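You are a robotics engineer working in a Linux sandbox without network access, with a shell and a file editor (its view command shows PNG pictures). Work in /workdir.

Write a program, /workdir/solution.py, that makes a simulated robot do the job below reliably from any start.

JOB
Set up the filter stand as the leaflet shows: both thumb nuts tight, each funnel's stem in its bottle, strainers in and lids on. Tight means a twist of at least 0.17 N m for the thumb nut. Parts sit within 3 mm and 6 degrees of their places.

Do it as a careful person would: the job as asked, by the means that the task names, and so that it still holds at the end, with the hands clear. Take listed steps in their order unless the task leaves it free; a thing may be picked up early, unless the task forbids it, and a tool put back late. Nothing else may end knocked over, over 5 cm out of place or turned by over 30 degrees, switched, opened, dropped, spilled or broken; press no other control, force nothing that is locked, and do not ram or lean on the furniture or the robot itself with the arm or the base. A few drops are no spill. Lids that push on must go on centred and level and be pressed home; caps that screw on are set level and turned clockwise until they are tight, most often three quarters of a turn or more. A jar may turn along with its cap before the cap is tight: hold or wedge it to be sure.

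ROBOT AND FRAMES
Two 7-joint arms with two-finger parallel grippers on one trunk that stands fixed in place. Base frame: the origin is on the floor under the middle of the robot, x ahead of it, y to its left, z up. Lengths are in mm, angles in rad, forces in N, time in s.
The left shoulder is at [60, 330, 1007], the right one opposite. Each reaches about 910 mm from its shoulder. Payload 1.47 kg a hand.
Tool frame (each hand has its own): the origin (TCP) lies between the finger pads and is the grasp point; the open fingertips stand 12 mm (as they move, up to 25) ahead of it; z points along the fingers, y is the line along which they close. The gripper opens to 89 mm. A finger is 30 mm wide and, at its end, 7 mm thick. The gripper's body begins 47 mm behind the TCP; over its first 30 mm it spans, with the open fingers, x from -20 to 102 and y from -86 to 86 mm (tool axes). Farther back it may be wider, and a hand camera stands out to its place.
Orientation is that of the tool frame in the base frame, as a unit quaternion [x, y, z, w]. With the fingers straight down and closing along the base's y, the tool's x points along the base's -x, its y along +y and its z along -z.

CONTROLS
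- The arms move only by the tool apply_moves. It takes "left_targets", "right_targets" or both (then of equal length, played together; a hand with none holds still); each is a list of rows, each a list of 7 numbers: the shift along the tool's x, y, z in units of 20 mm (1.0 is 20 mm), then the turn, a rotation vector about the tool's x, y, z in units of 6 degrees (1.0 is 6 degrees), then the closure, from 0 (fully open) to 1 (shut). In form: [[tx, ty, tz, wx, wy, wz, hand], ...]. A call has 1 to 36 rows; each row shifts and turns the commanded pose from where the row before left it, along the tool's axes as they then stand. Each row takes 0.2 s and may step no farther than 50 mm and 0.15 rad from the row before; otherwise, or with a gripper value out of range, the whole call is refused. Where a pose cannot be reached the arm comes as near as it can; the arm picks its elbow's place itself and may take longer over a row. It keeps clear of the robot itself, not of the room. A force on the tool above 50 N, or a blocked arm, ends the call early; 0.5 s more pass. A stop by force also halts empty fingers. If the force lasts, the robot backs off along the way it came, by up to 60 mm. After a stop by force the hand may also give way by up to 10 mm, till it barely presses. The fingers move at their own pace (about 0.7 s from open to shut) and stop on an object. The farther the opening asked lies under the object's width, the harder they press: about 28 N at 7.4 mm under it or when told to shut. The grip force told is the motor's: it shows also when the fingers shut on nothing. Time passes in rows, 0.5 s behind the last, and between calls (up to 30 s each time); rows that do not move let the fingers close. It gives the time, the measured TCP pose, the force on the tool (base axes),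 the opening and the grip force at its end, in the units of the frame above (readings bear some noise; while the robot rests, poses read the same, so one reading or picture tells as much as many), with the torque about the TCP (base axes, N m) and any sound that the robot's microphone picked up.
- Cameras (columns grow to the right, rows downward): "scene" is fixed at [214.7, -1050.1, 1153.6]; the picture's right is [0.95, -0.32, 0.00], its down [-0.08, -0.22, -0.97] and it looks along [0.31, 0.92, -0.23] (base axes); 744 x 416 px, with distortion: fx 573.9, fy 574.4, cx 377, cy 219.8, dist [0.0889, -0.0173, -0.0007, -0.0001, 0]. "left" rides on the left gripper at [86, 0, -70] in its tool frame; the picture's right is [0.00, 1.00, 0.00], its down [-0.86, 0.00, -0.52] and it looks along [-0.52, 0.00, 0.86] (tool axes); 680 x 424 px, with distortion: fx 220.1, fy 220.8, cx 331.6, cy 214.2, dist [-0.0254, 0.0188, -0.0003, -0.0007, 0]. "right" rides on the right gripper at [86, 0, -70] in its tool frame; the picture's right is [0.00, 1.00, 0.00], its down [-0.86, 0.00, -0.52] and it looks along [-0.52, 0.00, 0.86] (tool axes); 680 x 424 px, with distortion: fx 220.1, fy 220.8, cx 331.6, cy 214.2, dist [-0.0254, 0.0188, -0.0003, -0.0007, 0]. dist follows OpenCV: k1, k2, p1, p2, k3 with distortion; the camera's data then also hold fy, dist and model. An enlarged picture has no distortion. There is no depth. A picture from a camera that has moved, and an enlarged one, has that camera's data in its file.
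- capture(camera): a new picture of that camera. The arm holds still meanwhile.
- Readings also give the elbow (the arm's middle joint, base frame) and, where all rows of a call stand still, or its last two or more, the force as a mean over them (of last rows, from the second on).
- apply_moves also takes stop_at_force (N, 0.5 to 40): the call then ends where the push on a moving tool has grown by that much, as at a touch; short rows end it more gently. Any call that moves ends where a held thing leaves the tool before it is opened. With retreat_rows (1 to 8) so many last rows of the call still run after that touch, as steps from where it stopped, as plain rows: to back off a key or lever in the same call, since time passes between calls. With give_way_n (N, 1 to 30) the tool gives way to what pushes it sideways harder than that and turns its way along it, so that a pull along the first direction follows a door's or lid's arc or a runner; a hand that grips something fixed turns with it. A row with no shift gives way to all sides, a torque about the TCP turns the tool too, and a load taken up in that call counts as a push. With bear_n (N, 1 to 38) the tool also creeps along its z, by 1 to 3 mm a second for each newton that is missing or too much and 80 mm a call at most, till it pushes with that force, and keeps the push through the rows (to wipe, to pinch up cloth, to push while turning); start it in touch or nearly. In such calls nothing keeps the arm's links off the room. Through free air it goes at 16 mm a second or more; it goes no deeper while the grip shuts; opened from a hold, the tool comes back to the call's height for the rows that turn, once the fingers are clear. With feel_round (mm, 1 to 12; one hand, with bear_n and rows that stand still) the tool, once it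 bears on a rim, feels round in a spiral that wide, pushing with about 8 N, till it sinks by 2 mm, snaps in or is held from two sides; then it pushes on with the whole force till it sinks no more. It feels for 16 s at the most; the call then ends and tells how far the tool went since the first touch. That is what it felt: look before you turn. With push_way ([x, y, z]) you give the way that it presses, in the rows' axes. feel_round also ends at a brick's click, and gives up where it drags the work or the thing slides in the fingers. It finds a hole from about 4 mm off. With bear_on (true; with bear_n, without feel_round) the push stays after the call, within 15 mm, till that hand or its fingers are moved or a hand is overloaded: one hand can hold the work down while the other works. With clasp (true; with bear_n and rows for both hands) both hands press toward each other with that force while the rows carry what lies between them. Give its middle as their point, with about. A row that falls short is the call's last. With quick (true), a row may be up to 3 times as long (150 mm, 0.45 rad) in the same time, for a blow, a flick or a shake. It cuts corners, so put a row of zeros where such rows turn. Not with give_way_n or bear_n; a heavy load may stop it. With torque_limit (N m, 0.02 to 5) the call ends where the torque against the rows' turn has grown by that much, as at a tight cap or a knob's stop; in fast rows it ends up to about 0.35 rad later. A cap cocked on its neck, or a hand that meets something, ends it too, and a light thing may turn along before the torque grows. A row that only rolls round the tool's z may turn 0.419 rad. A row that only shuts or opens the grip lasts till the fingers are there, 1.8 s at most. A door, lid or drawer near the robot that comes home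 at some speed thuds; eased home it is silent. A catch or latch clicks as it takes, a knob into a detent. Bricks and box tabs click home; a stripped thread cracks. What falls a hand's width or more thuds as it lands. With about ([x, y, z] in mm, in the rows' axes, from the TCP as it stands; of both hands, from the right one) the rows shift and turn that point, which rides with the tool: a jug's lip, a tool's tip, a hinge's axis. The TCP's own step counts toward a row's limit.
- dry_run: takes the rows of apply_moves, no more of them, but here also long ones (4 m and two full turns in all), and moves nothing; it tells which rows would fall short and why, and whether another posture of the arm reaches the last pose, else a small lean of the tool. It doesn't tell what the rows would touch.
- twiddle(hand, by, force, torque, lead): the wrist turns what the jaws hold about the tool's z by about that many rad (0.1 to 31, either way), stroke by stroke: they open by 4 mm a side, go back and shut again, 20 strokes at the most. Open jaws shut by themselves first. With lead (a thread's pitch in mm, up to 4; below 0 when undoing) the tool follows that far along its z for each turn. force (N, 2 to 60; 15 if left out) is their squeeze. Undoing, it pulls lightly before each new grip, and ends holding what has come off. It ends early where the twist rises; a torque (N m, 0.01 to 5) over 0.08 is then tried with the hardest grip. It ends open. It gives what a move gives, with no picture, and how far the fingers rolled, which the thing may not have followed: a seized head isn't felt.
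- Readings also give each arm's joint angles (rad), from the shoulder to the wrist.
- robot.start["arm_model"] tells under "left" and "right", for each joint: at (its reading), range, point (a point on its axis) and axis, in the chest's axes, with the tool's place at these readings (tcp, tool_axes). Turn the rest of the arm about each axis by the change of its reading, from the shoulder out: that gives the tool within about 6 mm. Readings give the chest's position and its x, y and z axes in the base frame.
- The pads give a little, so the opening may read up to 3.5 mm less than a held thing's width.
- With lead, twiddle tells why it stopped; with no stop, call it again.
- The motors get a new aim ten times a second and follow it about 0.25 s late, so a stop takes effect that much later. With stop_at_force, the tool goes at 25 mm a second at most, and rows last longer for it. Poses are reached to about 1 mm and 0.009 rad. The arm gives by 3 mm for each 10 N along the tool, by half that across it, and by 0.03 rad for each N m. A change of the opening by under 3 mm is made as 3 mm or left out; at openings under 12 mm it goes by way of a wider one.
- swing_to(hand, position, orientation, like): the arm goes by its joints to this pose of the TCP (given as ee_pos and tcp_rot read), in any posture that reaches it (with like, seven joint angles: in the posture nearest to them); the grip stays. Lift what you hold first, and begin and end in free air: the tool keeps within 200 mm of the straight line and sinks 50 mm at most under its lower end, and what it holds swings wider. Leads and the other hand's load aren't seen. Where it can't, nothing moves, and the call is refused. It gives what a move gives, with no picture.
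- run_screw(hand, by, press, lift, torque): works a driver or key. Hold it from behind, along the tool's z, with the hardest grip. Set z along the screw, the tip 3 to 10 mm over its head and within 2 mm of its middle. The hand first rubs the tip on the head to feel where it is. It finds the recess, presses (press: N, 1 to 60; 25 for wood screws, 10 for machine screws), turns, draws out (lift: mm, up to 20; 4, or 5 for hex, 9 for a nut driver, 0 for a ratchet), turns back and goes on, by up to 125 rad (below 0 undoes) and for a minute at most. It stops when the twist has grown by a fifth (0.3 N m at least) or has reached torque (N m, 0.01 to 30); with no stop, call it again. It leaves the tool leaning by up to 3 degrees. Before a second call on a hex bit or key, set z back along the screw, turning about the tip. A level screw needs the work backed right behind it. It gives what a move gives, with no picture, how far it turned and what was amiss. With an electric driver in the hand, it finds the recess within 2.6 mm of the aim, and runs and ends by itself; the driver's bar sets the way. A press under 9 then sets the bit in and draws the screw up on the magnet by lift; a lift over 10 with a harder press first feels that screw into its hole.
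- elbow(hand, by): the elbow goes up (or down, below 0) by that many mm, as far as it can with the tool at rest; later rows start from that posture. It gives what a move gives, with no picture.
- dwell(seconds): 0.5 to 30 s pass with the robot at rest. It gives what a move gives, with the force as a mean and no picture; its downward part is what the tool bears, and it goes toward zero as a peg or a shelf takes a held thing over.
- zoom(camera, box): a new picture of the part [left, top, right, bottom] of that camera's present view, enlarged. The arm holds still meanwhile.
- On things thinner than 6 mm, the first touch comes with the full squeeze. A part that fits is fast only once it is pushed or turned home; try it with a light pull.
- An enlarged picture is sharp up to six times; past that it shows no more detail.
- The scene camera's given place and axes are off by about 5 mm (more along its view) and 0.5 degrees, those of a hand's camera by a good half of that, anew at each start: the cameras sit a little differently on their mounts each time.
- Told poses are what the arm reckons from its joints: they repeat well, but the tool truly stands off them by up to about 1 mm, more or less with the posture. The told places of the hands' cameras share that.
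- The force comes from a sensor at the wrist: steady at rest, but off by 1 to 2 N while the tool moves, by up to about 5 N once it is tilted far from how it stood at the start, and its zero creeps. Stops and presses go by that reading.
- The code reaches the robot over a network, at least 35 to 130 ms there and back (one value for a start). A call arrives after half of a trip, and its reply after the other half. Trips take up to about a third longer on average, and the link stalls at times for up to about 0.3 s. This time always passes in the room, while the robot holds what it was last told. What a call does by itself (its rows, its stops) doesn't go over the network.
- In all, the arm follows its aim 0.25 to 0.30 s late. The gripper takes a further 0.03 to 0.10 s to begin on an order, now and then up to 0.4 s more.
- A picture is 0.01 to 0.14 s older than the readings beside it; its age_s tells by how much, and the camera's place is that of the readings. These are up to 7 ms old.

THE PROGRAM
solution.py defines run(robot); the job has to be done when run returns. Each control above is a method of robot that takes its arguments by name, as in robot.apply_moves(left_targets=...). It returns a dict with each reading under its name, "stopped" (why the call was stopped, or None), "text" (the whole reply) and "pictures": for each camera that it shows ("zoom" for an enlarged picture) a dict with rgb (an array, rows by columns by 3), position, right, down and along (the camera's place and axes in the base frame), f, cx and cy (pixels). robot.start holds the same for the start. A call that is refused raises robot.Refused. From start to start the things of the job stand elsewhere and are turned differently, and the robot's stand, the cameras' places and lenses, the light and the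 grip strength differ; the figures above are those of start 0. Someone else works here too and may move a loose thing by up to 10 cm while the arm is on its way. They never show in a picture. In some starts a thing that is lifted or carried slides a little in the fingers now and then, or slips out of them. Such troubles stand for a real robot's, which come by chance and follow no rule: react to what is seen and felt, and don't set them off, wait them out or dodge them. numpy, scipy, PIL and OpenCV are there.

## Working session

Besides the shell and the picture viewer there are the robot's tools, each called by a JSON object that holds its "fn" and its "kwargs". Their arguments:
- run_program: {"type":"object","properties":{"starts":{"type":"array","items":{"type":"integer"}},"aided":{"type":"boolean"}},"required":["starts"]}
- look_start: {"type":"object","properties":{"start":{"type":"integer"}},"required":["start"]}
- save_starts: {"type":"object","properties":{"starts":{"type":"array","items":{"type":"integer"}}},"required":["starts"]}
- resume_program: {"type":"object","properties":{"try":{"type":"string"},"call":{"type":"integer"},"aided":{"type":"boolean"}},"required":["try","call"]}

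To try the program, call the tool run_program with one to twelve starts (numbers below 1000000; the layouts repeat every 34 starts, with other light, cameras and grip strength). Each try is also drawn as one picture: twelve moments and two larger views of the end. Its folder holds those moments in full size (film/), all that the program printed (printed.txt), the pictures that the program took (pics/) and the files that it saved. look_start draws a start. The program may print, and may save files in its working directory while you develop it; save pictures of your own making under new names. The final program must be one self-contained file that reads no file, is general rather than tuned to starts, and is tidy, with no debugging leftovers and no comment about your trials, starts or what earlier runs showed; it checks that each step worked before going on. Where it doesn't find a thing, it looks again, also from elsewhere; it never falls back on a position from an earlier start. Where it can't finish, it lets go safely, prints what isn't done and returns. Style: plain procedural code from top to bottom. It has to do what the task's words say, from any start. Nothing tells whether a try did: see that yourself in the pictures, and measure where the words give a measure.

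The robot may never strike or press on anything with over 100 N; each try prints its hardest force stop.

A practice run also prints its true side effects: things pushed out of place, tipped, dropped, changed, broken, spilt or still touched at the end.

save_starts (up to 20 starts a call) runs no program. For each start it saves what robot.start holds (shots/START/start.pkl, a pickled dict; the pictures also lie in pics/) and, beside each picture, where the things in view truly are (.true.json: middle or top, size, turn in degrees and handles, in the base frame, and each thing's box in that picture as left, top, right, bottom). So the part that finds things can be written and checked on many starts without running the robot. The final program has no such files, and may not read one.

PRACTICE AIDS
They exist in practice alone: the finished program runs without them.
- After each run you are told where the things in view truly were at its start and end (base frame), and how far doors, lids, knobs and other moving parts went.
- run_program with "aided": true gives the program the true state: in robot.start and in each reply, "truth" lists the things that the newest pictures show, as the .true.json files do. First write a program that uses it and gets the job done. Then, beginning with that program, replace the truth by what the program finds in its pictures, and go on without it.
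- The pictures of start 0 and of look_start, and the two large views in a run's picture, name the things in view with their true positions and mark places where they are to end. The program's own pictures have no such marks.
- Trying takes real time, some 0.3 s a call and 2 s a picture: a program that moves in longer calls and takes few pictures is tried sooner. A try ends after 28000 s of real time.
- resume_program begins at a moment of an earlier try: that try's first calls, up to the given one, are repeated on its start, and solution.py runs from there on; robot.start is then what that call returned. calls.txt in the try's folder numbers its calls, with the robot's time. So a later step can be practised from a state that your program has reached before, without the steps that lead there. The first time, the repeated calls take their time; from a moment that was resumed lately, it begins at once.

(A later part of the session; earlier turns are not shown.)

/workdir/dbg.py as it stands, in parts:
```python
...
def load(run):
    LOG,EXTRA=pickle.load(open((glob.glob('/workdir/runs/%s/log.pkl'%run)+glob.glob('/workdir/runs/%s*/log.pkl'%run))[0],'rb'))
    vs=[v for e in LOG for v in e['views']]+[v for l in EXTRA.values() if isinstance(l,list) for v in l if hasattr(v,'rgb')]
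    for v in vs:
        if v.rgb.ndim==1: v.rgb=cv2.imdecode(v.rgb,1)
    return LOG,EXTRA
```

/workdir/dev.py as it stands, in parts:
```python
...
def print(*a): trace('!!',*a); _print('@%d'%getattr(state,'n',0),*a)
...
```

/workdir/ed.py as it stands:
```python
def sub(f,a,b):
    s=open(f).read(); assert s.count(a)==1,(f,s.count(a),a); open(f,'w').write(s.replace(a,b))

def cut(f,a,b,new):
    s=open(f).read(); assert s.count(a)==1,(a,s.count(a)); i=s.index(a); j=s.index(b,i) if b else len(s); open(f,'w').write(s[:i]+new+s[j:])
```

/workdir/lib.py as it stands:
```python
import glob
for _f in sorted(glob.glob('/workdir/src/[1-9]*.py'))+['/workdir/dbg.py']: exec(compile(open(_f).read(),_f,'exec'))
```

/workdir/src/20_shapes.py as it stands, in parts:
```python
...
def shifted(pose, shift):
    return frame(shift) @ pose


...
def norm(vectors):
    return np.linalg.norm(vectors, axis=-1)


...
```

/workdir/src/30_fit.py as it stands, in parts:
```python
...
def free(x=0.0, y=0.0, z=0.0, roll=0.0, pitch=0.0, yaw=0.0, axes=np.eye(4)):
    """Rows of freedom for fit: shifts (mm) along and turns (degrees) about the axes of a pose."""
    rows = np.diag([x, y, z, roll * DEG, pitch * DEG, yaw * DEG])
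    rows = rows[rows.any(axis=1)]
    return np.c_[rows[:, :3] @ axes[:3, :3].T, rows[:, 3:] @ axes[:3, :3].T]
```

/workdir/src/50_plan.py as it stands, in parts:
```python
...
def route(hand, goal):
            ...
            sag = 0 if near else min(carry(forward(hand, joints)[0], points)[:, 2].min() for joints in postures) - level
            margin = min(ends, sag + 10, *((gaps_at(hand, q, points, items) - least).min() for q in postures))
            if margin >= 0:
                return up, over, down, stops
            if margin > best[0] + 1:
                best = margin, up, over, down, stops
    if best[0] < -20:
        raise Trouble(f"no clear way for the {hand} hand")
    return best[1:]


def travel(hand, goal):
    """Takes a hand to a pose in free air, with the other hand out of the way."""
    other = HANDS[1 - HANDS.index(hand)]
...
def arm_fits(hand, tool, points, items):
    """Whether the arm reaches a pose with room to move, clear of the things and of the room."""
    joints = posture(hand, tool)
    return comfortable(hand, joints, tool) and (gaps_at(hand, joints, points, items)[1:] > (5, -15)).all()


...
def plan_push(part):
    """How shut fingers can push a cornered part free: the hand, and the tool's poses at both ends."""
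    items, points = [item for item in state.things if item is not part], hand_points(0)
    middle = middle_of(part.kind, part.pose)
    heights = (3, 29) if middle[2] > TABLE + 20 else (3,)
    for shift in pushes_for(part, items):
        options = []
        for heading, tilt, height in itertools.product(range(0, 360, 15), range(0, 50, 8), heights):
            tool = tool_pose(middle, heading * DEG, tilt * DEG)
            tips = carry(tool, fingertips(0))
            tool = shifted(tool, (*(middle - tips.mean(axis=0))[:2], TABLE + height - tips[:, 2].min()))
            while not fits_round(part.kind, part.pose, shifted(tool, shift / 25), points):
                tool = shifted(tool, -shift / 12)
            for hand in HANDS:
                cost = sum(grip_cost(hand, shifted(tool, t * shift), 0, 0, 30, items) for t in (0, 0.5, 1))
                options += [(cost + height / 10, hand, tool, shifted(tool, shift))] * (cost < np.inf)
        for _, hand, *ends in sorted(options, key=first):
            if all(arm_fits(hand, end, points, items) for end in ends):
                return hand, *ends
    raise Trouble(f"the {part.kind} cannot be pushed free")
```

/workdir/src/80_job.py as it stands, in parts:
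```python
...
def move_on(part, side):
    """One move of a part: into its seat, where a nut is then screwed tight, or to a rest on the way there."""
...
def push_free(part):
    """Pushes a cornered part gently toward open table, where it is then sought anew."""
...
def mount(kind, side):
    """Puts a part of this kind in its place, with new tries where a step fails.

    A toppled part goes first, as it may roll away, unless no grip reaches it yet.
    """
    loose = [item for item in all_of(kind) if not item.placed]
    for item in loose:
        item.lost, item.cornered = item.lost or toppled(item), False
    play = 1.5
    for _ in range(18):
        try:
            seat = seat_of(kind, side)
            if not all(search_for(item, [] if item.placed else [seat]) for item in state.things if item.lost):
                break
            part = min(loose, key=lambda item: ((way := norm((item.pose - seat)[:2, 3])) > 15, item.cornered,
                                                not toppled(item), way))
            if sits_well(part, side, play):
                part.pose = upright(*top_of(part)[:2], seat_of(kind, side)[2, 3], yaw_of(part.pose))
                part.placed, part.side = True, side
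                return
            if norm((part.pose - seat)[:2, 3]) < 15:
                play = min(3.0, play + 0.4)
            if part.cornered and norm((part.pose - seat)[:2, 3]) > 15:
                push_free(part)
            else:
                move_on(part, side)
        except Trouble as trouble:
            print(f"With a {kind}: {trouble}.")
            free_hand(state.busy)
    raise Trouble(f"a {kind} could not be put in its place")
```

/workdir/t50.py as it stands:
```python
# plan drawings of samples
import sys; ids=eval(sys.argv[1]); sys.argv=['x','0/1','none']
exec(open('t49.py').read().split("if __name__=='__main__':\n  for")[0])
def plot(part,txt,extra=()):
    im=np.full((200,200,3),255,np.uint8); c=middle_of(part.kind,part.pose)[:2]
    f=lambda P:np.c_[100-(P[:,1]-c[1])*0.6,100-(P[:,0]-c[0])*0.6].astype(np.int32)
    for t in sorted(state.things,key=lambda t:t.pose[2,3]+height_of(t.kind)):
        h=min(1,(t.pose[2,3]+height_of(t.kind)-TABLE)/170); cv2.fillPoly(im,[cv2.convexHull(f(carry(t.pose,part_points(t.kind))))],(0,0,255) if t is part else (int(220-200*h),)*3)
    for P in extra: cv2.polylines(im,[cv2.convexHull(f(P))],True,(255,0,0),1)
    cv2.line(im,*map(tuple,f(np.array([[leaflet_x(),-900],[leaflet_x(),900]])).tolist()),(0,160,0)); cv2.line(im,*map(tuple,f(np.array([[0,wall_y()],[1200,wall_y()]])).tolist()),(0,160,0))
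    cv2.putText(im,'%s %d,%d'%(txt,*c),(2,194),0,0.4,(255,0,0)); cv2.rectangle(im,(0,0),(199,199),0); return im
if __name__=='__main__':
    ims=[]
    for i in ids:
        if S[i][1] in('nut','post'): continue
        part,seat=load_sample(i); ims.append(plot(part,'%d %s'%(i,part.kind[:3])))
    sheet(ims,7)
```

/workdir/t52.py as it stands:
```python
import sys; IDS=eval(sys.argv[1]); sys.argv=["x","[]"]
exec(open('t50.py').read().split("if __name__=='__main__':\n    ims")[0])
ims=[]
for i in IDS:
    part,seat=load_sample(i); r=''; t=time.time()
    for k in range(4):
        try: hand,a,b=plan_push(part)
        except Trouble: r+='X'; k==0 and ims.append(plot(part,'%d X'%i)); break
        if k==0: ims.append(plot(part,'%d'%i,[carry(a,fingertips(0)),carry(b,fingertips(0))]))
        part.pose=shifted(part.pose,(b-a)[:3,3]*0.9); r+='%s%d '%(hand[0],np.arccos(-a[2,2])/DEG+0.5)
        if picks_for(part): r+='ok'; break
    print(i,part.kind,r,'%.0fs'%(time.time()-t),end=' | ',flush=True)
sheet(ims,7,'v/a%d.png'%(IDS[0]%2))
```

```bash
cd /workdir; cat src/40_arm.py src/60_look.py
```

```text
# ---------------------------------------------------------------- the arms

class Trouble(Exception):
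    """A step did not work."""


state = SimpleNamespace()


def call(control, **arguments):
    try:
        reply = getattr(state.robot, control)(**arguments)
    except state.robot.Refused as refusal:
        raise Trouble(f"{control} was refused ({refusal})") from refusal
    if "left_ee_pos" in reply:
        state.reading = reply
    return reply


def tool_of(hand):
    pose = frame(state.reading[hand + "_ee_pos"])
    pose[:3, :3] = Rotation.from_quat(state.reading[hand + "_tcp_rot"]).as_matrix()
    return pose


def width_of(hand):
    return state.reading[hand + "_gripper_width"]


def force_of(hand):
    return np.array(state.reading[hand + "_force"])


def twist_of(hand):
    return state.reading[hand + "_torque"][2]


def joints_of(hand):
    return np.array(state.reading[hand + "_joint angles"])


def tool_pose(position, heading, tilt=0.0):
    """Fingers down, the camera on the side of the heading, and the fingers leaning that way by tilt."""
    return frame(position, (0, 0, heading)) @ np.diag([1.0, -1.0, -1.0, 1.0]) @ frame(turn=(0, tilt, 0))


def heading_of(tool):
    return np.arctan2(tool[0, 1], -tool[1, 1])


def shoulder(hand):
    return state.chest + state.model[hand]["point"][0]


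def bearing(hand, point):
    x, y, _ = point - shoulder(hand)
    return np.arctan2(y, x)


def forward(hand, joints):
    """The tool's pose, the joints' axes and a point on each."""
    model = state.model[hand]
    axes, points = np.array(model["axis"]), np.array(model["point"])
    turns = Rotation.from_rotvec(axes * (joints - model["at"])[:, None]).as_matrix()
    turn, shift = np.eye(3), state.chest
    for i in range(7):
        own_shift = points[i] - turns[i] @ points[i]
        axes[i], points[i] = turn @ axes[i], turn @ points[i] + shift
        turn, shift = turn @ turns[i], shift + turn @ own_shift
    pose = np.eye(4)
    pose[:3, :3], pose[:3, 3] = turn @ np.array(model["tool_axes"]).T, turn @ model["tcp"] + shift
    return pose, axes, points


def follow(hand, joints, goal, rounds=2, twist=None):
    """Joint angles for a pose by least change, as the arm finds them, or with the upper arm rolled to twist."""
    for _ in range(rounds):
        pose, axes, points = forward(hand, joints)
        effect = np.vstack([np.cross(axes, pose[:3, 3] - points).T / 300, axes.T])
        error = np.r_[(goal[:3, 3] - pose[:3, 3]) / 300, turn_of(goal @ inverse(pose))]
        if twist is not None:
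            effect, error = np.vstack([effect, np.eye(7)[2]]), np.r_[error, twist - joints[2]]
        step = effect.T @ np.linalg.solve(effect @ effect.T + 1e-4 * np.eye(len(error)), error)
        joints = joints + step / max(1.0, abs(step).max() / 0.4)
    return joints


def postures_along(hand, joints, poses):
    return list(itertools.accumulate(poses, functools.partial(follow, hand), initial=joints))


def posture(hand, goal):
    """The wanted joint angles at a pose: the elbow up, and the left one off the side wall."""
    mirror = -1 if hand == "left" else 1
    azimuth = bearing(hand, goal[:3, 3])
    seed = np.array([mirror * azimuth, 0.4, 0, 1.5, 0, 1.0, -mirror * wrap(heading_of(goal) - azimuth)])
    level = follow(hand, seed, goal, 10, twist=0.0)
    return follow(hand, level, goal, 3, twist=-np.clip(level[1], -0.5, 0.5) if hand == "left" else 0.0)


def supple(hand, joints):
    """Whether the joints are inside their ranges and the wrist is away from its singular posture."""
    low, high = np.array(state.model[hand]["range"]).T
    return ((joints > low + 0.1) & (joints < high - 0.1)).all() and abs(joints[4]) < 1.7 and joints[5] > 0.17


def comfortable(hand, joints, goal):
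    """Whether these joint angles reach the pose with room to move."""
    off = inverse(goal) @ forward(hand, joints)[0]
    return norm(off[:3, 3]) < 3 and norm(turn_of(off)) < 0.02 and 0.47 < joints[3] < 2.9 and supple(hand, joints)


def stretch(hand, tool):
    """How far the wrist is from the shoulder; the arm spans 635 at the most."""
    way = tool[:3, 3] - 247 * tool[:3, 2] - shoulder(hand)
    along = way @ tool[:3, 2]
    return np.hypot(along, norm(way - along * tool[:3, 2]) - 76)


def within_reach(hand, tool, limit=625.0):
    """The pose, drawn level toward the shoulder as far as the arm's length asks."""
    for _ in range(4):
        azimuth = bearing(hand, tool[:3, 3])
        excess = max(0.0, stretch(hand, tool) - limit)
        tool = shifted(tool, -excess * np.array([np.cos(azimuth), np.sin(azimuth), 0]))
    return tool


def between(hand, start, goal, step=40.0, turn=0.14, wrist=None):
    """Poses from start to goal; from its last joint's angle on, the wrist rolls the way that its range allows."""
    azimuths = [bearing(hand, pose[:3, 3]) for pose in (start, goal)]
    rolls = [wrap(heading_of(pose) - azimuth) for pose, azimuth in zip((start, goal), azimuths)]
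    if wrist is not None:
        wrist *= 1 if hand == "left" else -1
        rolls[0] = wrist + wrap(rolls[0] - wrist)
    headings = np.add(azimuths, rolls)
    if abs(wrap(headings[1] - headings[0])) < 0.2:
        headings[1] = headings[0] + wrap(headings[1] - headings[0])
    leans = [inverse(tool_pose(pose[:3, 3], heading)) @ pose for pose, heading in zip((start, goal), headings)]
    change, roll = turn_of(inverse(leans[0]) @ leans[1]), headings[1] - headings[0]
    shift = goal[:3, 3] - start[:3, 3]
    count = int(np.ceil(max(norm(shift) / step, np.hypot(roll, norm(change)) / turn, 1)))
    return [tool_pose(start[:3, 3] + t * shift, headings[0] + t * roll) @ leans[0] @ frame(turn=t * change)
            for t in np.arange(1, count + 1) / count]


def rows_for(start, poses, closure):
    steps = [inverse(a) @ b for a, b in zip([start] + poses, poses)]
    return [[*map(float, step[:3, 3] / 20), *map(float, turn_of(step) / (6 * DEG)), closure] for step in steps]


def steps_to(start, goal, step):
    """Poses along the straight line from start to the position of goal."""
    shift = (goal - start)[:3, 3]
    count = int(np.ceil(norm(shift) / step - 0.01))
    return [shifted(start, shift * (i + 1) / count) for i in range(count)]


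def check_hold(hand):
    part = state.held[hand]
    if part and width_of(hand) < part.grip.width - 5.5:
        part.pose, part.lost, state.held[hand] = tool_of(hand) @ part.in_hand, True, None
        raise Trouble(f"the {part.kind} is out of the fingers")


def drive(hand, poses, **options):
    """Moves through the poses; tells why the move was stopped, or None.

    Rows go on from the commanded pose, of which state.aim keeps track.
    """
    rows = rows_for(state.aim[hand], poses, state.closure[hand])
    size = int(np.ceil(len(rows) / np.ceil(len(rows) / 36)))
    for i in range(0, len(rows), size):
        stopped = call("apply_moves", **{hand + "_targets": rows[i:i + size]}, **options)["stopped"]
        if stopped:
            break
    off = inverse(poses[-1]) @ tool_of(hand)
    share = 1.0 if stopped or norm(off[:3, 3]) > 7 else 0.0 if options else 0.4
    state.aim[hand] = poses[-1] @ frame(share * off[:3, 3], share * turn_of(off))
    check_hold(hand)
    return stopped


def glide(hand, poses, **options):
    """Moves through poses at which nothing should be met."""
    if drive(hand, poses + poses[-1:], **options) or norm(force_of(hand)) > 14:
        raise Trouble(f"the {hand} hand met something")
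    if norm((tool_of(hand) - poses[-1])[:3, 3]) > 15:
        raise Trouble(f"the {hand} hand did not get there")


def slide(hand, goal, step=30.0, **options):
    """Moves straight to a pose near by."""
    glide(hand, between(hand, state.aim[hand], goal, step, 0.1), **options)


def settle(hand, goal, point=(0, 0, 15), tolerance=0.5):
    """Moves to a pose near by and corrects until a point that rides with the tool is right above its place."""
    for _ in range(3):
        slide(hand, goal)
        if norm((carry(goal, point) - carry(tool_of(hand), point))[:2]) < tolerance:
            break


def closure_for(width):
    return float(np.clip(1 - width / 88.8, 0, 1))


def set_opening(hand, *widths):
    """Takes the fingers through these openings, a row for each."""
    state.closure[hand] = closure_for(widths[-1])
    call("apply_moves", **{hand + "_targets": [[0.0] * 6 + [closure_for(width)] for width in widths]})


def swing(hand, joints):
    """Takes the arm by its joints to these angles; where that is refused, by rows along the same way."""
    start = joints_of(hand)
    pieces = int((abs(joints - start) / np.r_[[0.9] * 6, 1.5]).max()) + 1
    for last, stop in itertools.pairwise(np.linspace(start, joints, pieces + 1)):
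        pose = forward(hand, stop)[0]
        try:
            stopped = call("swing_to", hand=hand, position=pose[:3, 3].tolist(), like=stop.tolist(),
                           orientation=Rotation.from_matrix(pose[:3, :3]).as_quat().tolist())["stopped"]
        except Trouble:
            stopped = drive(hand, [forward(hand, angles)[0] for angles in np.linspace(last, stop, 36)])
        state.aim[hand] = tool_of(hand)
        check_hold(hand)
        if stopped:
            raise Trouble(f"the {hand} arm met something")

# ---------------------------------------------------------------- looking

# The share of its outline that has to lie on edges of an enlarged picture for a part to count as seen.
SEEN = 0.24


def hand_view(hand, picture):
    view = make_view(picture, state.correction[hand], width=width_of(hand))
    view.hand, view.tool = hand, view.told @ inverse(state.mount[hand])
    return view


def zoom(hand, box):
    return hand_view(hand, call("zoom", camera=hand, box=[int(value) for value in box])["pictures"]["zoom"])


def close_up(hand, points, margin=8.0):
    """An enlarged picture that takes in the points."""
    lens = state.lens[hand]
    lens.pose = tool_of(hand) @ state.mount[hand] @ state.correction[hand]
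    pixels, depth = project(lens, points)
    size = np.array(lens.rgb.shape[1::-1], float)
    pixels = np.clip(pixels[depth > 10] if (depth > 10).any() else size[None] / 2, 0, size)
    border = margin * lens.fx / max(depth.min(), 80)
    half = size * np.clip(((np.ptp(pixels, axis=0) / 2 + border) / size).max(), 1 / 11, 0.5)
    middle = np.clip((pixels.min(axis=0) + pixels.max(axis=0)) / 2, half, size - half)
    return zoom(hand, (*(middle - half), *(middle + half)))


def look_at(hand, kind, pose, margin=8.0):
    return close_up(hand, carry(pose, part_points(kind)), margin)


def calibrate(hand):
    """Finds how the hand's camera truly sits from its view of the open fingers; tells whether they showed well."""
    state.correction[hand] = np.eye(4)
    edges = FINGER_EDGES.reshape(-1, 3)
    views = [close_up(hand, carry(tool_of(hand), edges * (1, side, 1)), 6) for side in (-1, 1)]
    tool, camera = views[0].tool, views[0].told
    for view in views:
        view.tool = None
    seen, score, _ = fit("fingers", tool, views, free(4, 4, 9, 0, 0.5, 0.5, camera), pivot=carry(tool, (0, 0, 10)),
                         spacing=0.7)
    state.correction[hand] = inverse(camera) @ tool @ inverse(seen) @ camera
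    return score > 0.6


def refit(item, view, freedoms, pivot=None):
    """Brings a thing's pose up to date, with more freedom where that fits clearly better; tells whether it shows."""
    others = [other for other in state.things if other is not item and not other.lost]
    needed, best = SEEN, None
    for freedom in freedoms:
        pose, score, wary = fit(item.kind, item.pose, [view], freedom, others, pivot,
                                spacing=1.0 if item.kind in ("nut", "post") else 2.0)
        best = pose if score > needed and (item.placed or wary > SEEN / 2) else best
        needed = max(1.15 * score, SEEN + 0.08)
    if best is not None:
        move_to(item, best)
    return best is not None
```

```bash
cd /workdir; python3 - <<'E'
from ed import *
sub('src/50_plan.py','''                options += [(cost + height / 10, hand, tool, shifted(tool, shift))] * (cost < np.inf)
        for _, hand, *ends in sorted(options, key=first):
            if all(arm_fits(hand, end, points, items) for end in ends):
''','''                options.append((cost + height / 10, hand, tool, shifted(tool, shift)))
        for cost, hand, *ends in sorted(options, key=first):
            if cost < np.inf and all(arm_fits(hand, end, points, items) for end in ends):
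''')
sub('src/50_plan.py','return best[1:]\n\n\n\ndef pushes_for','return best[1:]\n\n\ndef pushes_for')
E
(timeout 550 python3 t52.py "[7,111,119,155,227,269,279,319,371,379,397,431,527,561,615,631,657,665,691,773,787,801,815,11,63]" > o1.txt 2>&1 &) ; timeout 550 python3 t52.py "[58,84,110,118,294,318,372,378,382,396,422,430,476,482,484,526,538,630,632,658,668,760,772,786,788,798,814,8,36]" > o2.txt 2>&1; sleep 5; cat o1.txt; echo; cat o2.txt
```

```text
7 post r32 r32 r32 r32  16s | 111 post r24 ok 2s | 119 funnel X 16s | 155 lid l8 ok 2s | 
58 post l8 ok 3s | 84 post r48 ok 11s | 110 post r32 ok 2s | 118 funnel l8 l8 ok 16s | 294 post r16 ok 2s | 318 post r24 ok 1s | 372 post r24 ok 2s | /workdir/t52.py:10: RuntimeWarning: invalid value encountered in arccos
  part.pose=shifted(part.pose,(b-a)[:3,3]*0.9); r+='%s%d '%(hand[0],np.arccos(-a[2,2])/DEG+0.5)
Traceback (most recent call last):
  File "/workdir/t52.py", line 10, in <module>
    part.pose=shifted(part.pose,(b-a)[:3,3]*0.9); r+='%s%d '%(hand[0],np.arccos(-a[2,2])/DEG+0.5)
                                                     ~~~~~~~^~~~~~~~~~~~~~~~~~~~~~~~~~~~~~~~~~~~~
ValueError: cannot convert float NaN to integer
```

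```bash
cd /workdir; cat src/65_find.py src/70_survey.py
```

```text
# ---------------------------------------------------------------- finding the parts

# The plan of the table: the x and y of its corner, its cells' size, and its columns (along x) and rows.
CORNER, CELL, CELLS = np.array([270.0, -520.0]), 1.5, (420, 770)

# Colours as (green / the table's green, red / green, blue / green).
COLOURS = {"base": (0.5, 0.8, 1.22), "rack": (0.8, 1.2, 0.76), "bridge": (1.15, 1.0, 0.98), "lid": (0.32, 2.8, 0.98),
           "bottle": (0.44, 1.42, 0.66), "funnel": (0.62, 0.95, 1.0), "strainer": (0.32, 0.96, 1.02),
           "nut": (0.38, 1.0, 1.0)}

# The heights above the table at which a part may stand, the height and radii of its ring, and where its colour is.
RINGS = {"lid": ((0,), 9.5, (27,), 18), "bottle": ((0,), 92, (10.5,), 15), "funnel": ((0, 10), 82, (27, 24.6), 9),
         "strainer": ((0, 38), 51, (27, 23.3), 9), "nut": ((26, 0), 13, (12.2,), 8),
         "bridge": ((0, 5, 10), 12, (24,), 27)}


def tint_of(view):
    """The picture's log colours against the table's, and a fourth channel that is 0 where the gripper is."""
    if view.tint is None:
        pixels = view.rgb[::6, ::6].reshape(-1, 3).astype(np.float32) + 3
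        light = pixels.mean(axis=1)
        table = (np.ptp(pixels, axis=1) < 0.22 * light) & (light > np.percentile(light, 35))
        tint = np.log((view.rgb.astype(np.float32) + 3) / np.median(pixels[table] if table.any() else pixels, axis=0))
        rows, columns = np.mgrid[4:tint.shape[0]:8, 4:tint.shape[1]:8]
        rays = np.stack([(columns - view.cx) / view.fx, (rows - view.cy) / view.fy, np.ones(rows.shape)], axis=-1)
        clear = in_sight(view, carry(view.pose, 400 * rays.reshape(-1, 3))) | (rows.ravel() < 8)
        clear = cv2.resize(clear.reshape(rows.shape).astype(np.float32), tint.shape[1::-1]) > 0.99
        view.tint = np.dstack([tint, clear]).astype(np.float32)
    return view.tint


def from_above(views, z):
    """The level at height z as the pictures show it: its mean colour, and the edges on which they agree."""
    colour, edges = np.zeros((*CELLS[::-1], 3), np.float32), np.zeros(CELLS[::-1], np.complex64)
    count = np.zeros(CELLS[::-1], np.float32)
    level = np.array([[CELL, 0, CORNER[0]], [0, CELL, CORNER[1]], [0, 0, z], [0, 0, 1]])
    for view in views:
        lens = np.array([[view.fx, 0, view.cx], [0, view.fy, view.cy], [0, 0, 1]])
        plan = cv2.warpPerspective(tint_of(view), lens @ inverse(view.pose)[:3] @ level, CELLS,
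                                   flags=cv2.INTER_LINEAR | cv2.WARP_INVERSE_MAP)
        seen = cv2.erode((plan[..., 3] > 0.99).astype(np.uint8), np.ones((3, 3)))
        left, top, width, height = cv2.boundingRect(seen)
        if width and height:
            part = np.s_[top:top + height, left:left + width]
            plan, seen = plan[part][..., :3], seen[part]
            slope = cv2.Scharr(plan, cv2.CV_32F, 1, 0) + 1j * cv2.Scharr(plan, cv2.CV_32F, 0, 1)
            doubled = (slope ** 2).sum(axis=2)
            edges[part] += seen * doubled / (abs(doubled) + 2.0)
            colour[part] += seen[..., None] * plan
            count[part] += seen
    return colour / np.maximum(count, 1)[..., None], edges / (count + 0.3)


def likeness(kind, colour):
    """From 0 to 1, how near log colours are to a part's own."""
    red, green, blue = np.moveaxis(colour, -1, 0)
    off = (np.stack([green, red - green, blue - green], axis=-1) - np.log(COLOURS[kind]).astype(np.float32))
    return np.exp(-0.5 * norm(off / np.float32((0.3, 0.3 if kind == "lid" else 0.11, 0.15))) ** 2)


def along_ring(image, radius, edges=False):
    """For each cell, the mean of a plan along a ring round it, or how well its edges follow that ring."""
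    steps = np.arange(-int(radius / CELL) - 3, int(radius / CELL) + 4) * CELL
    spot = steps[None] + 1j * steps[:, None]
    ring = np.exp(-0.5 * (abs(spot) - radius) ** 2)
    ring /= ring.sum()
    if not edges:
        return cv2.filter2D(image, -1, ring)
    ring = ring * np.exp(2j * np.angle(spot))
    return cv2.filter2D(image.real.copy(), -1, ring.real) + cv2.filter2D(image.imag.copy(), -1, ring.imag)


def ring_spots(kind, views):
    """Poses at which the pictures show a part's ring in its colour, the clearest first."""
    feet, height, radii, tinted = RINGS[kind]
    spots = []
    for foot in feet:
        colour, edges = from_above(views, TABLE + foot + height)
        score = (np.mean([along_ring(edges, radius, edges=True) for radius in radii], axis=0)
                 * np.sqrt(np.maximum(along_ring(likeness(kind, colour), tinted), 0)))
        if kind in ("funnel", "strainer"):
            score *= 1 - along_ring(likeness("rack", colour), 25.5)
        for row, column in zip(*np.nonzero((score == ndimage.maximum_filter(score, 15)) & (score > 0.08))):
            spots.append((score[row, column], upright(*(CORNER + CELL * np.array([column, row])), TABLE + foot)))
    return sorted(spots, key=lambda spot: -spot[0])


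def patch_spots(kind, views):
    """Poses that the large patches of a part's colour give, the largest first."""
    colour, _ = from_above(views, TABLE + height_of(kind))
    mask = cv2.morphologyEx((likeness(kind, colour) > 0.35).astype(np.uint8), cv2.MORPH_OPEN, np.ones((5, 5)))
    full = 4 * SHAPES[kind][0].a[0] * SHAPES[kind][0].b[0] / CELL ** 2
    spots = []
    for contour in cv2.findContours(mask, cv2.RETR_EXTERNAL, cv2.CHAIN_APPROX_SIMPLE)[0]:
        middle, (length, width), angle = cv2.minAreaRect(contour)
        if length * width > 0.45 * full:
            yaw = (angle + 90 * (length < width)) * DEG
            spots.append((min(length * width / full, 1), upright(*(CORNER + CELL * np.array(middle)), TABLE, yaw)))
    return sorted(spots, key=lambda spot: -spot[0])


def bridge_spots(views):
    """Poses that pairs of rings give which lie as far apart as the bridge's holes."""
    spots = []
    for (one, a), (other, b) in itertools.combinations(ring_spots("bridge", views)[:30], 2):
        x, y, z = (a - b)[:3, 3]
        if abs(np.hypot(x, y) - 2 * BOTTLE_X) < 5 and abs(z) < 6:
            spots.append((np.sqrt(one * other), upright(*(a + b)[:3, 3] / 2, np.arctan2(y, x))))
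    return sorted(spots, key=lambda spot: -spot[0])


def best_views(kind, pose, views, count=3):
    """The pictures that show a part at this pose most nearly whole and from above."""
    points = carry(pose, part_points(kind))
    ranks = [in_sight(view, points).mean() - norm((view.pose - pose)[:2, 3]) / 2000 for view in views]
    return [views[i] for i in np.argsort(ranks)[::-1][:count] if ranks[i] > 0.4]


def find(kind, views, count, known):
    """Up to so many parts of a kind that the pictures show apart from the known things, the surest first."""
    if kind in ("base", "rack"):
        spots, freedom = patch_spots(kind, views), free(25, 25, yaw=6)
    elif kind == "bridge":
        spots, freedom = bridge_spots(views), None
    else:
        spots, freedom = ring_spots(kind, views), free(3, 3)
    solid = [item for item in known if item.kind not in ("rack", "block")]
    for rack in (item for item in known if item.kind == "rack" and kind in ("funnel", "strainer")):
        spots = [(clearness, pose) for clearness, pose in spots
                 if (gap_to(rack, pose[None, :3, 3] * (1, 1, 0) + (TABLE + 40) * UP) < 0) == (pose[2, 3] > TABLE)]
    found, tried = [], []
    for clearness, pose in spots:
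        top = carry(pose, [(0, 0, height_of(kind))])
        taken = any(gap_to(item, top * (1, 1, 0) + item.pose[2, 3] * UP + 0.9 * height_of(item.kind) * UP) < 5
                    for item in solid)
        again = any(norm((pose - other)[:3, 3]) < 8 for other in tried)
        if taken or again or len(tried) >= count + 4 or (found and clearness < 0.3 * spots[0][0]):
            continue
        tried.append(pose)
        ways = free(4, 4, 6, 18, 5, 3, pose) if freedom is None else freedom
        pose, score, _ = fit(kind, pose, best_views(kind, pose, views), ways, solid, spacing=3.0)
        if score > SURE[kind]:
            found.append((score * np.sqrt(clearness), thing(kind, pose)))
    parts = []
    for _, part in sorted(found, key=lambda pair: -pair[0]):
        if all(norm((part.pose - other.pose)[:2, 3]) > 22 for other in parts):
            parts.append(part)
    return parts[:count]


def find_posts(nuts, views):
    """The block and its posts, which stand in a row beside the two nuts."""
    x, y, _ = (nuts[0].pose - nuts[-1].pose)[:3, 3] if nuts else (0, 0, 0)
    options = []
    for yaw in np.arctan2(y, x) + np.array([0, np.pi]) if abs(np.hypot(x, y) - 60) < 5 else ():
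        block = upright(*(nuts[0].pose + nuts[1].pose)[:2, 3] / 2, TABLE, yaw) @ frame((0, 25, 0))
        for nut in nuts:
            nut.pose = upright(*nut.pose[:3, 3], yaw)
        poses = [block @ frame((side * 30, 22, 6)) for side in (-1, 1)]
        fits = [fit("post", pose, best_views("post", pose, views), free(2, 2), spacing=3.0) for pose in poses]
        posts = [thing("post", pose) for pose, score, _ in fits if score > SURE["post"]]
        options.append((sum(score for _, score, _ in fits), [thing("block", block)] + posts))
    return max(options, key=lambda option: option[0])[1] if options else []


# The share of its outline that has to lie on edges for a part to count as seen.
SURE = {"base": 0.25, "rack": 0.2, "bridge": 0.22, "lid": 0.25, "bottle": 0.22, "funnel": 0.15, "strainer": 0.15,
        "nut": 0.28, "post": 0.2}

# ---------------------------------------------------------------- looking over the table

LOOKOUTS = (("left", 420, 100), ("left", 630, 120), ("left", 630, 320), ("left", 420, 320),
            ("right", 420, -130), ("right", 630, -90), ("right", 630, -310), ("right", 420, -330))
COUNTS = {"base": 1, "rack": 1, "bridge": 1, "lid": 2, "bottle": 2, "strainer": 2, "funnel": 2, "nut": 2, "post": 2}

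# The leans (degrees) at which a part may come to rest on level ground.
LEANS = {"base": (), "bridge": (), "bottle": (0, 90), "post": (0, 90), "nut": (0, 90), "lid": (0, 138.5),
         "funnel": (0, 70.5, 180), "strainer": (0, 58, 69, 180)}


def go_over(hand, x, y):
    spot = np.array([x, y, 1060.0])
    state.closure[hand] = 0.0
    travel(hand, tool_pose(spot, 0.5 * bearing(hand, spot), 28 * DEG))


def look_down(hand, x, y, again=False):
    """Two pictures of the table under a lookout; looking again, from a little aside."""
    go_over(hand, x + 50 * again, y - 40 * again)
    if hand not in state.calibrated and calibrate(hand):
        state.calibrated.add(hand)
    return [zoom(hand, (170, top, 510, top + 212)) for top in (10, 110)]


def without(view, items):
    """The picture with these things blotted out."""
    tint, mask = tint_of(view).copy(), np.ones(view.rgb.shape[:2], np.uint8)
    for item in items:
        pixels, depth = project(view, carry(item.pose, part_points(item.kind)))
        if depth.min() > 30:
            hull = cv2.convexHull(pixels.astype(np.int32))
            cv2.polylines(cv2.fillPoly(mask, [hull], 0), [hull], True, 0, 7)
    tint[..., 3] *= mask
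    return SimpleNamespace(**{**vars(view), "tint": tint})


def survey():
    """Finds the stand's parts and what holds them, and maps the rest of the table."""
    views = []
    for again in (False, True):
        for lookout in LOOKOUTS:
            views += look_down(*lookout, again)
        for view in views:
            view.pose = view.told @ state.correction[view.hand]
        things = []
        for kind in COUNTS:
            nuts = [item for item in things if item.kind == "nut"]
            things += find_posts(nuts, views) if kind == "post" else find(kind, views, COUNTS[kind], things)
        missing = [kind for kind in COUNTS for _ in range(COUNTS[kind] - sum(item.kind == kind for item in things))]
        if not missing and len(state.calibrated) == 2:
            break
    colour, edges = from_above(views, TABLE)
    areas, _ = ndimage.label((abs(edges) < 0.3) & (colour != 0).any(axis=2) & (colour.min(axis=2) > -0.6))
    state.bare = areas == np.bincount(areas[areas > 0]).argmax()
    views = [without(view, things) for view in views]
    state.old_edges = np.max([abs(from_above([view], TABLE + 10)[1]) for view in views], axis=0)
    wood = likeness("rack", from_above(views, TABLE + 10)[0]) > 0.35
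    state.bridge_rest = ndimage.binary_dilation(ndimage.binary_opening(wood), iterations=3).astype(np.uint8)
    state.things, state.surveyed = things, True
    for kind in missing:
        if kind != "rack":
            state.things.append(thing(kind, upright(500, 0, 0)))
            if not search_for(state.things[-1]):
                raise Trouble("a part is missing")


def new_spots(kind, views, known, old_edges):
    """The x and y of places where the pictures show edges that were not there before, the likeliest first."""
    colour, edges = from_above([without(view, known) for view in views], TABLE + 10)
    new = cv2.GaussianBlur(np.maximum(abs(edges) - cv2.dilate(old_edges, np.ones((5, 5))), 0), (0, 0), 15 / CELL)
    if kind in COLOURS:
        new *= 0.4 + cv2.GaussianBlur(likeness(kind, colour), (0, 0), 10 / CELL)
    cells = np.argwhere((new == ndimage.maximum_filter(new, 31)) & (new > 0.01))
    return [CORNER + CELL * cell[::-1] for cell in sorted(cells, key=lambda cell: -new[tuple(cell)])]


def edge_map(view, known, blur):
    """A picture's edges outside the known parts, each as the cosine and sine of twice its slope's direction."""
    du, dv, grain = slopes_of(view)
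    doubled = ((du + 1j * dv) ** 2).sum(axis=2)
    doubled *= without(view, known).tint[..., 3] / (abs(doubled) + 4 * grain ** 2)
    return cv2.GaussianBlur(np.dstack([doubled.real, doubled.imag]).astype(np.float32), (0, 0), blur)


def sweep(kind, spot, ground, views, known):
    """For each lean at which a part may rest, the poses near a spot that lay its outline best on edges."""
    steps = np.arange(-30 - height_of(kind) / 4, 30 + height_of(kind) / 4, 3)
    shifts = np.stack(np.meshgrid(steps, steps, 0), axis=-1).reshape(-1, 3)
    parts = [item for item in known if item.kind in ENTRY]
    maps = [edge_map(view, parts, 1.3 * view.fx / norm(view.pose[:3, 3] - (*spot, ground))) for view in views]
    for lean in LEANS[kind]:
        options = []
        for yaw in np.arange(0, 360, 6 if kind == "post" else 12 if lean % 180 else 360) * DEG:
            pose, scores = resting(kind, *spot, ground, lean * DEG, yaw), 0
            for view, edges in zip(views, maps):
                points, ways = outline(kind, carry(inverse(pose), view.pose[:3, 3]), 4.0)
                pixels, ahead = (project(view, carry(pose, points + t * ways))[0] for t in (0, 0.1))
                across = -np.exp(2j * np.angle((ahead - pixels) @ (1, 1j)))
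                found = sample(edges, project(view, carry(pose, points) + shifts[:, None])[0])
                scores = scores + (found[..., 0] * across.real + found[..., 1] * across.imag).mean(axis=1)
            options.append((scores.max(), shifted(pose, shifts[scores.argmax()])))
        yield from (pose for _, pose in sorted(options, key=first)[-3:])


def loose_freedoms(kind, pose):
    """How a part that is not held may be off from where it was seen: first as it usually is, then at the worst."""
    if kind == "base":
        return [free(6, 6, yaw=3)]
    if kind == "bridge":
        return [free(4, 4, 2, 3, 2, 1.5, pose), free(10, 10, 4, 10, 3, 8, pose)]
    yaw = 8 if 25 * DEG < lean_of(pose) < 155 * DEG else 2 * (kind == "post")
    return [free(5, 5, yaw=yaw), np.vstack([free(9, 9, 4), free(roll=9, pitch=9, yaw=4 * (kind == "post"), axes=pose)])]


def in_its_colour(kind, pose, views, known):
    """Whether the pictures show a part's colour where it would lie at this pose."""
    points = 0.8 * carry(pose, part_points(kind)) + 0.2 * middle_of(kind, pose)
    colours = np.vstack([sample(tint_of(view), project(view, points[None])[0])[0, in_sight(view, points, known), :3]
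                         for view in views])
    return kind not in COLOURS or (len(colours) > 0 and likeness(kind, np.median(colours, axis=0)) > 0.03)


def best_match(kind, spot, guesses, views, known):
    """The score and the pose of what fits the pictures best: a guess, or a part that has come to rest near a spot."""
    grounds = [TABLE] + [TABLE + height_of(item.kind) for item in known if item.kind in ("base", "rack", "block")
                         and gap_to(item, np.array([[*spot, TABLE + 1]])) < 10]
    trials = [(pose, freedom) for pose in guesses for freedom in loose_freedoms(kind, pose)]
    trials += [(pose, loose_freedoms(kind, pose)[0]) for z in grounds for pose in sweep(kind, spot, z, views, known)]
    twins = [item for item in known if item.kind == kind]
    fits = [fit(kind, pose, views, freedom, known, middle_of(kind, pose)) for pose, freedom in trials]
    return max([(score, pose) for pose, _, score in fits if in_its_colour(kind, pose, views, known)
                and clearance(carry(pose, part_points(kind)), twins) > -4], key=first, default=(0.0, None))


def look_closely(part, spot, guesses, known):
    """Looks from two sides whether a lost part lies at a spot; after failed grips the match has to be better.

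    A first match may cover only some of the part, so a second one is sought round it.
    """
    hand, (x, y) = "left" if spot[1] > 0 else "right", np.clip(spot - (80, 0), (420, -280), (660, 250))
    views, reach = [], np.ptp(part_points(part.kind), axis=0).max() / 2
    for aside in (-70, 70):
        go_over(hand, x, y + aside)
        views.append(close_up(hand, np.array([[*spot, TABLE], [*spot, TABLE + 90]]), 45 + reach))
    near = [pose for pose in guesses if norm(middle_of(part.kind, pose)[:2] - spot) < 50]
    score, pose = best_match(part.kind, spot, near, views, known)
    if score > 0.1:
        second = best_match(part.kind, middle_of(part.kind, pose)[:2], [pose], views, known)
        score, pose = max((score, pose), second, key=first)
    found = score > (0.16 if part.kind == "strainer" else 0.21) + 0.01 * len(part.failed)
    if found:
        move_to(part, pose)
    return found


def search_for(part, guesses=()):
    """Seeks a part where it was last, then where the lookouts show anything new; tells whether it was found."""
    known = [item for item in state.things if item is not part and not item.lost]
    guesses, last = [part.pose, part.stood, *guesses], middle_of(part.kind, part.pose)[:2]
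    lookouts = sorted(LOOKOUTS, key=lambda lookout: norm(lookout[1:] - last + (80, 0)))
    views, tried, spots = [], [], [last]
    for group, again in (([], False), (lookouts[:2], False), (lookouts[2:], False), (lookouts, True)):
        for lookout in group:
            views += look_down(*lookout, again)
        if views:
            found = [item.pose for item in find(part.kind, views, 1, known)] if part.kind in COLOURS else []
            fresh = [spot for spot in new_spots(part.kind, views, known, state.old_edges * (not again))
                     if all(norm(spot - other) > 25 for other in tried)]
            guesses, spots = guesses + found, [pose[:2, 3] for pose in found] + fresh
        for spot in spots[:1 + len(group)]:
            tried.append(spot)
            if look_closely(part, spot, guesses, known):
                part.lost = False
                return True
    print(f"A {part.kind} is not found.")
    return False
```

```bash
cd /workdir; pkill -f t52.py; sed -i 's/np.arccos(-a\[2,2\])/np.arccos(min(1,-a[2,2]))/' t52.py; timeout 560 python3 t52.py "[119,227,269,279,319,371,379,397,431,527,561,615,631,657,665,691,773,787,801,815,11,63]" > o1.txt 2>&1 & timeout 560 python3 t52.py "[378,382,396,422,430,476,482,484,526,538,630,632,658,668,760,772,786,788,798,814,8,36]" > o2.txt 2>&1; wait; cat o1.txt; echo; cat o2.txt
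```

```text
119 funnel X 16s | 227 strainer l48 X 69s | 269 post r24 ok 1s | 279 strainer l24 ok 4s | 319 post r40 ok 2s | 371 post r48 ok 4s | 379 funnel X 10s | 397 post r24 r24 r32 r48  27s | 431 funnel l40 X 15s | 527 post l40 ok 1s | 561 funnel X 10s | 615 funnel l16 ok 2s | 631 post r48 r48 r32 r48  15s | 657 post r16 ok 4s | 665 funnel l40 ok 4s | 691 funnel X 8s | 773 strainer X 8s | 787 post r24 ok 1s | 801 strainer l16 ok 1s | 815 post r16 r16 r24 r24  4s | 11 nut r0 r32 ok 11s | 63 nut l48 ok 7s | 
378 funnel l0 l8 l0 l8  33s | 382 strainer r48 ok 6s | 396 post r16 r48 r16 r40  15s | 422 post r16 r48 r32 r40 ok 14s | 430 funnel l40 X 16s | 476 post r8 ok 3s | 482 funnel l8 l8 ok 4s | 484 funnel l0 ok 5s | 526 post l40 r0 l40 r0  8s | 538 strainer r40 X 16s | 630 post r48 r48 r40 r48  13s | 632 post r32 r16 r32 r32  7s | 658 post r24 ok 2s | 668 strainer l32 ok 10s | 760 post l24 r48 l40 r48  19s | 772 strainer l8 X 11s | 786 post r16 r40 ok 2s | 788 post r40 ok 1s | 798 strainer l8 l8 l32 ok 27s | 814 post r24 r16 r16 r16  11s | 8 post r24 ok 3s | 36 nut r48 ok 7s | 
```

View /workdir/v/a1.png

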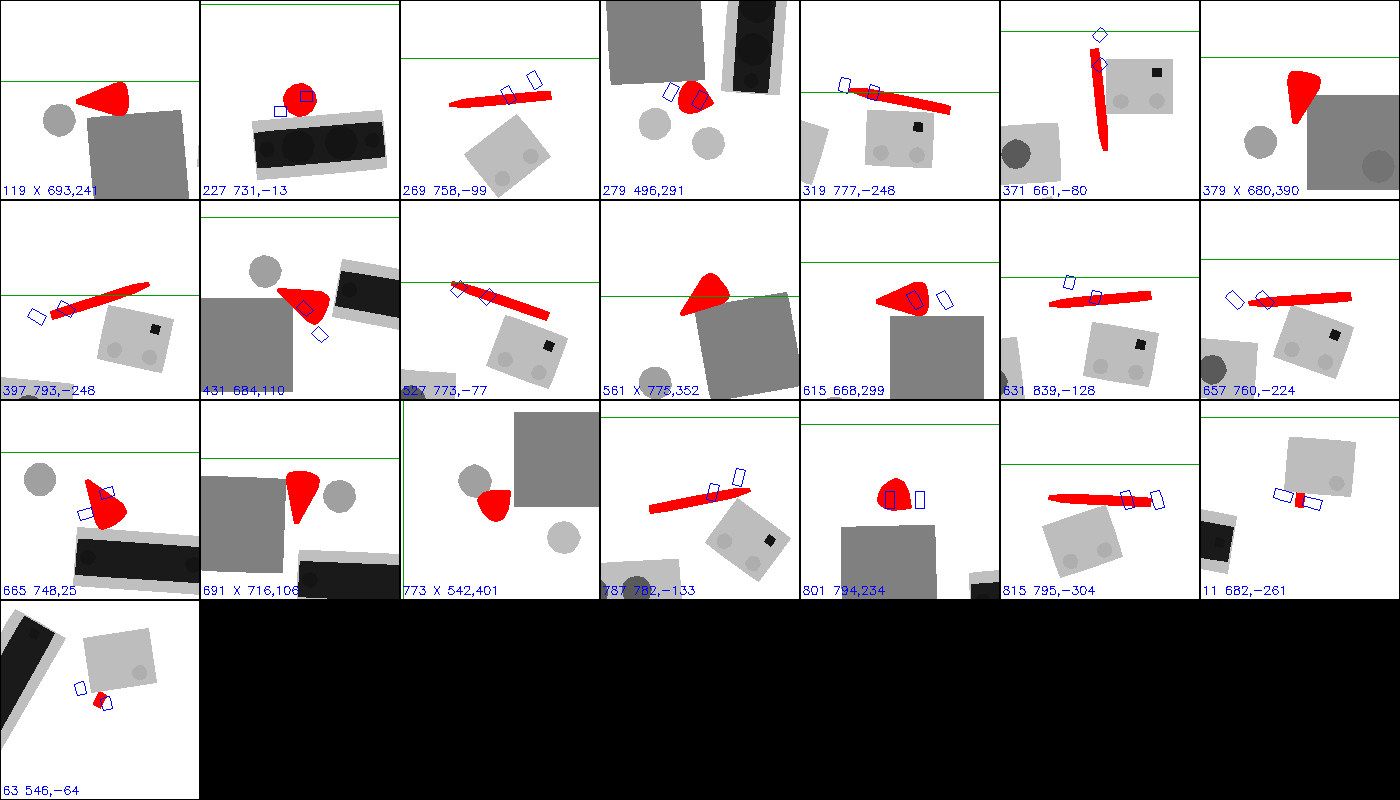

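```bash
cd /workdir; cat t49.py; cat rs.sh; cat build.sh; cat xq.py; cat st.sh
```

```text
# pick coverage on drop samples: t49.py part/parts kinds [file with overrides]
exec(open('t30.py').read().split("if __name__")[0])
import collections
S=pickle.load(open('drops.pkl','rb')); a,b=map(int,sys.argv[1].split('/')); kinds=sys.argv[2].split(','); C=collections.Counter(); F=[]; cur=None
if len(sys.argv)>3: exec(sys.argv[3])
only=set(eval(sys.argv[4])) if len(sys.argv)>4 else None
def load_sample(i):
    global cur
    s,k,p,home,seat,items,_=S[i]
    if s!=cur: setup(s); cur=s
    part=thing(k,home); part.pose=p; state.things=items+[part]; return part,seat
def picks_for(part):
    grips = GRIPS[part.kind][:None if toppled(part) else 1]
    tilts = np.arange(-176, 180, 8) if toppled(part) else np.arange(0, 60, 8)
    return grips_at(part,part.pose,list(itertools.product(HANDS,grips,tilts*DEG,(0,))),'take')
if __name__=='__main__':
  for i in range(a,len(S),b):
    if S[i][1] not in kinds or (only and i not in only): continue
    part,seat=load_sample(i); ok=bool(picks_for(part)); key=(part.kind,round(lean_of(part.pose)/DEG)); C[key+('n',)]+=1
    if not ok: C[key+('fail',)]+=1; F.append(i)
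  print(sorted(C.items()),F,'%.0fs'%time.process_time())
#!/bin/bash
# rs.sh run n [until] [extras]: build a resume program
echo "RESUME=('$1',$2); UNTIL='${3:-lid}'" > /workdir/x0.py; /workdir/build.sh dev "${4-xq.py} x5.py x0.py"
#!/bin/bash
# build.sh            -> final ; build.sh dev [extra.py] -> with dev wrapper
cd /workdir
if [ -z "$1" ]; then cat src/[1-9]*.py > solution.py; else cat src/[1-9]*.py dev.py $2 > solution.py; fi
python3 -m py_compile solution.py && wc -l solution.py

# quick scan: no screwing
def screw_down(hand,nut): state.held[hand]=None; nut.tight=True
_sw=sits_well
def sits_well(part,*a): return part.tight or _sw(part,*a)
_lb=look_back
def look_back(hand,part,side):
    if part.kind=='nut': part.pose=shifted(seat_of('nut',side),8*UP)
    else: _lb(hand,part,side)
#!/bin/bash
# st.sh run [from-regex] [to-regex] : compact trace
f=$(ls -d /workdir/runs/$1* | head -1)/trace.txt
sed -n "/${2:-.}/,/${3:-ZZZZ}/p" $f | sed 's/ T \[[^]]*\]//; s/; the commanded pose.*//; s/  */ /g' | cut -c1-${W:-200} | head -${N:-45}
```

```bash
cd /workdir; python3 - <<'E'
from ed import *
sub('src/80_job.py','''            if norm((part.pose - seat)[:2, 3]) < 15:
                play = min(3.0, play + 0.4)
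            if part.cornered and norm((part.pose - seat)[:2, 3]) > 15:
                push_free(part)
            else:
                move_on(part, side)
''','''            in_seat = norm((part.pose - seat)[:2, 3]) < 15
            play = min(3.0, play + 0.4 * in_seat)
            if part.cornered and not in_seat:
                push_free(part)
            else:
                move_on(part, side)
''')
sub('src/80_job.py','''    A toppled part goes first, as it may roll away, unless no grip reaches it yet.
''','''    A toppled part goes first, as it may roll away. One that no grip reaches goes last and is pushed free.
''')
E
cat x5.py; ls runs/044_start166; python3 - <<'E'
import pickle
exec(open('/workdir/lib.py').read())
ck=pickle.load(open('/workdir/runs/044_start166/ck.pkl','rb'))
print(type(ck)); print([ (k, v[0] if isinstance(v,tuple) else '') for k,v in ck.items()] if isinstance(ck,dict) else [c[:2] for c in ck])
E
```

```text
def run(robot):
    try:
        _print(restore(robot,*RESUME))
        for o in state.things:
            o.failed=[]
            if o.placed and o.kind=='bridge': o.pose=upright(*o.pose[:2,3],892.5,yaw_of(o.pose))
        far = 1 if all_of("base")[0].pose[0, 0] > 0 else -1
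        for kind in ("bottle", "post", "bridge", "nut", "funnel", "strainer", "lid"):
            for order in (1, -1)[:COUNTS[kind]]:
                if any(o.placed and o.side==order*far for o in all_of(kind)): continue
                try: mount(kind,order*far)
                except Trouble as t: print('FAILED',t); return
            if kind==UNTIL: break
        park(state.busy); print('done')
    finally: dump()
calls.txt
ck.pkl
film
film.png
log.pkl
pics
printed.txt
solution.py
trace.txt
<class 'dict'>
[('maps', array([[0.       , 0.       , 0.       , ..., 0.01575  , 0.0005383, 0.       ],
       [0.       , 0.       , 0.       , ..., 0.0302   , 0.007786 , 0.00492  ],
       [0.       , 0.       , 0.       , ..., 0.02048  , 0.0008445, 0.000806 ],
       ...,
       [0.       , 0.       , 0.       , ..., 0.       , 0.       , 0.       ],
       [0.       , 0.       , 0.       , ..., 0.       , 0.       , 0.       ],
       [0.       , 0.       , 0.       , ..., 0.       , 0.       , 0.       ]], shape=(770, 420), dtype=float16)), (732, ''), (754, ''), (778, ''), (786, ''), (794, ''), (802, ''), (810, ''), (818, ''), (826, ''), (834, ''), (842, ''), (850, '')]
```

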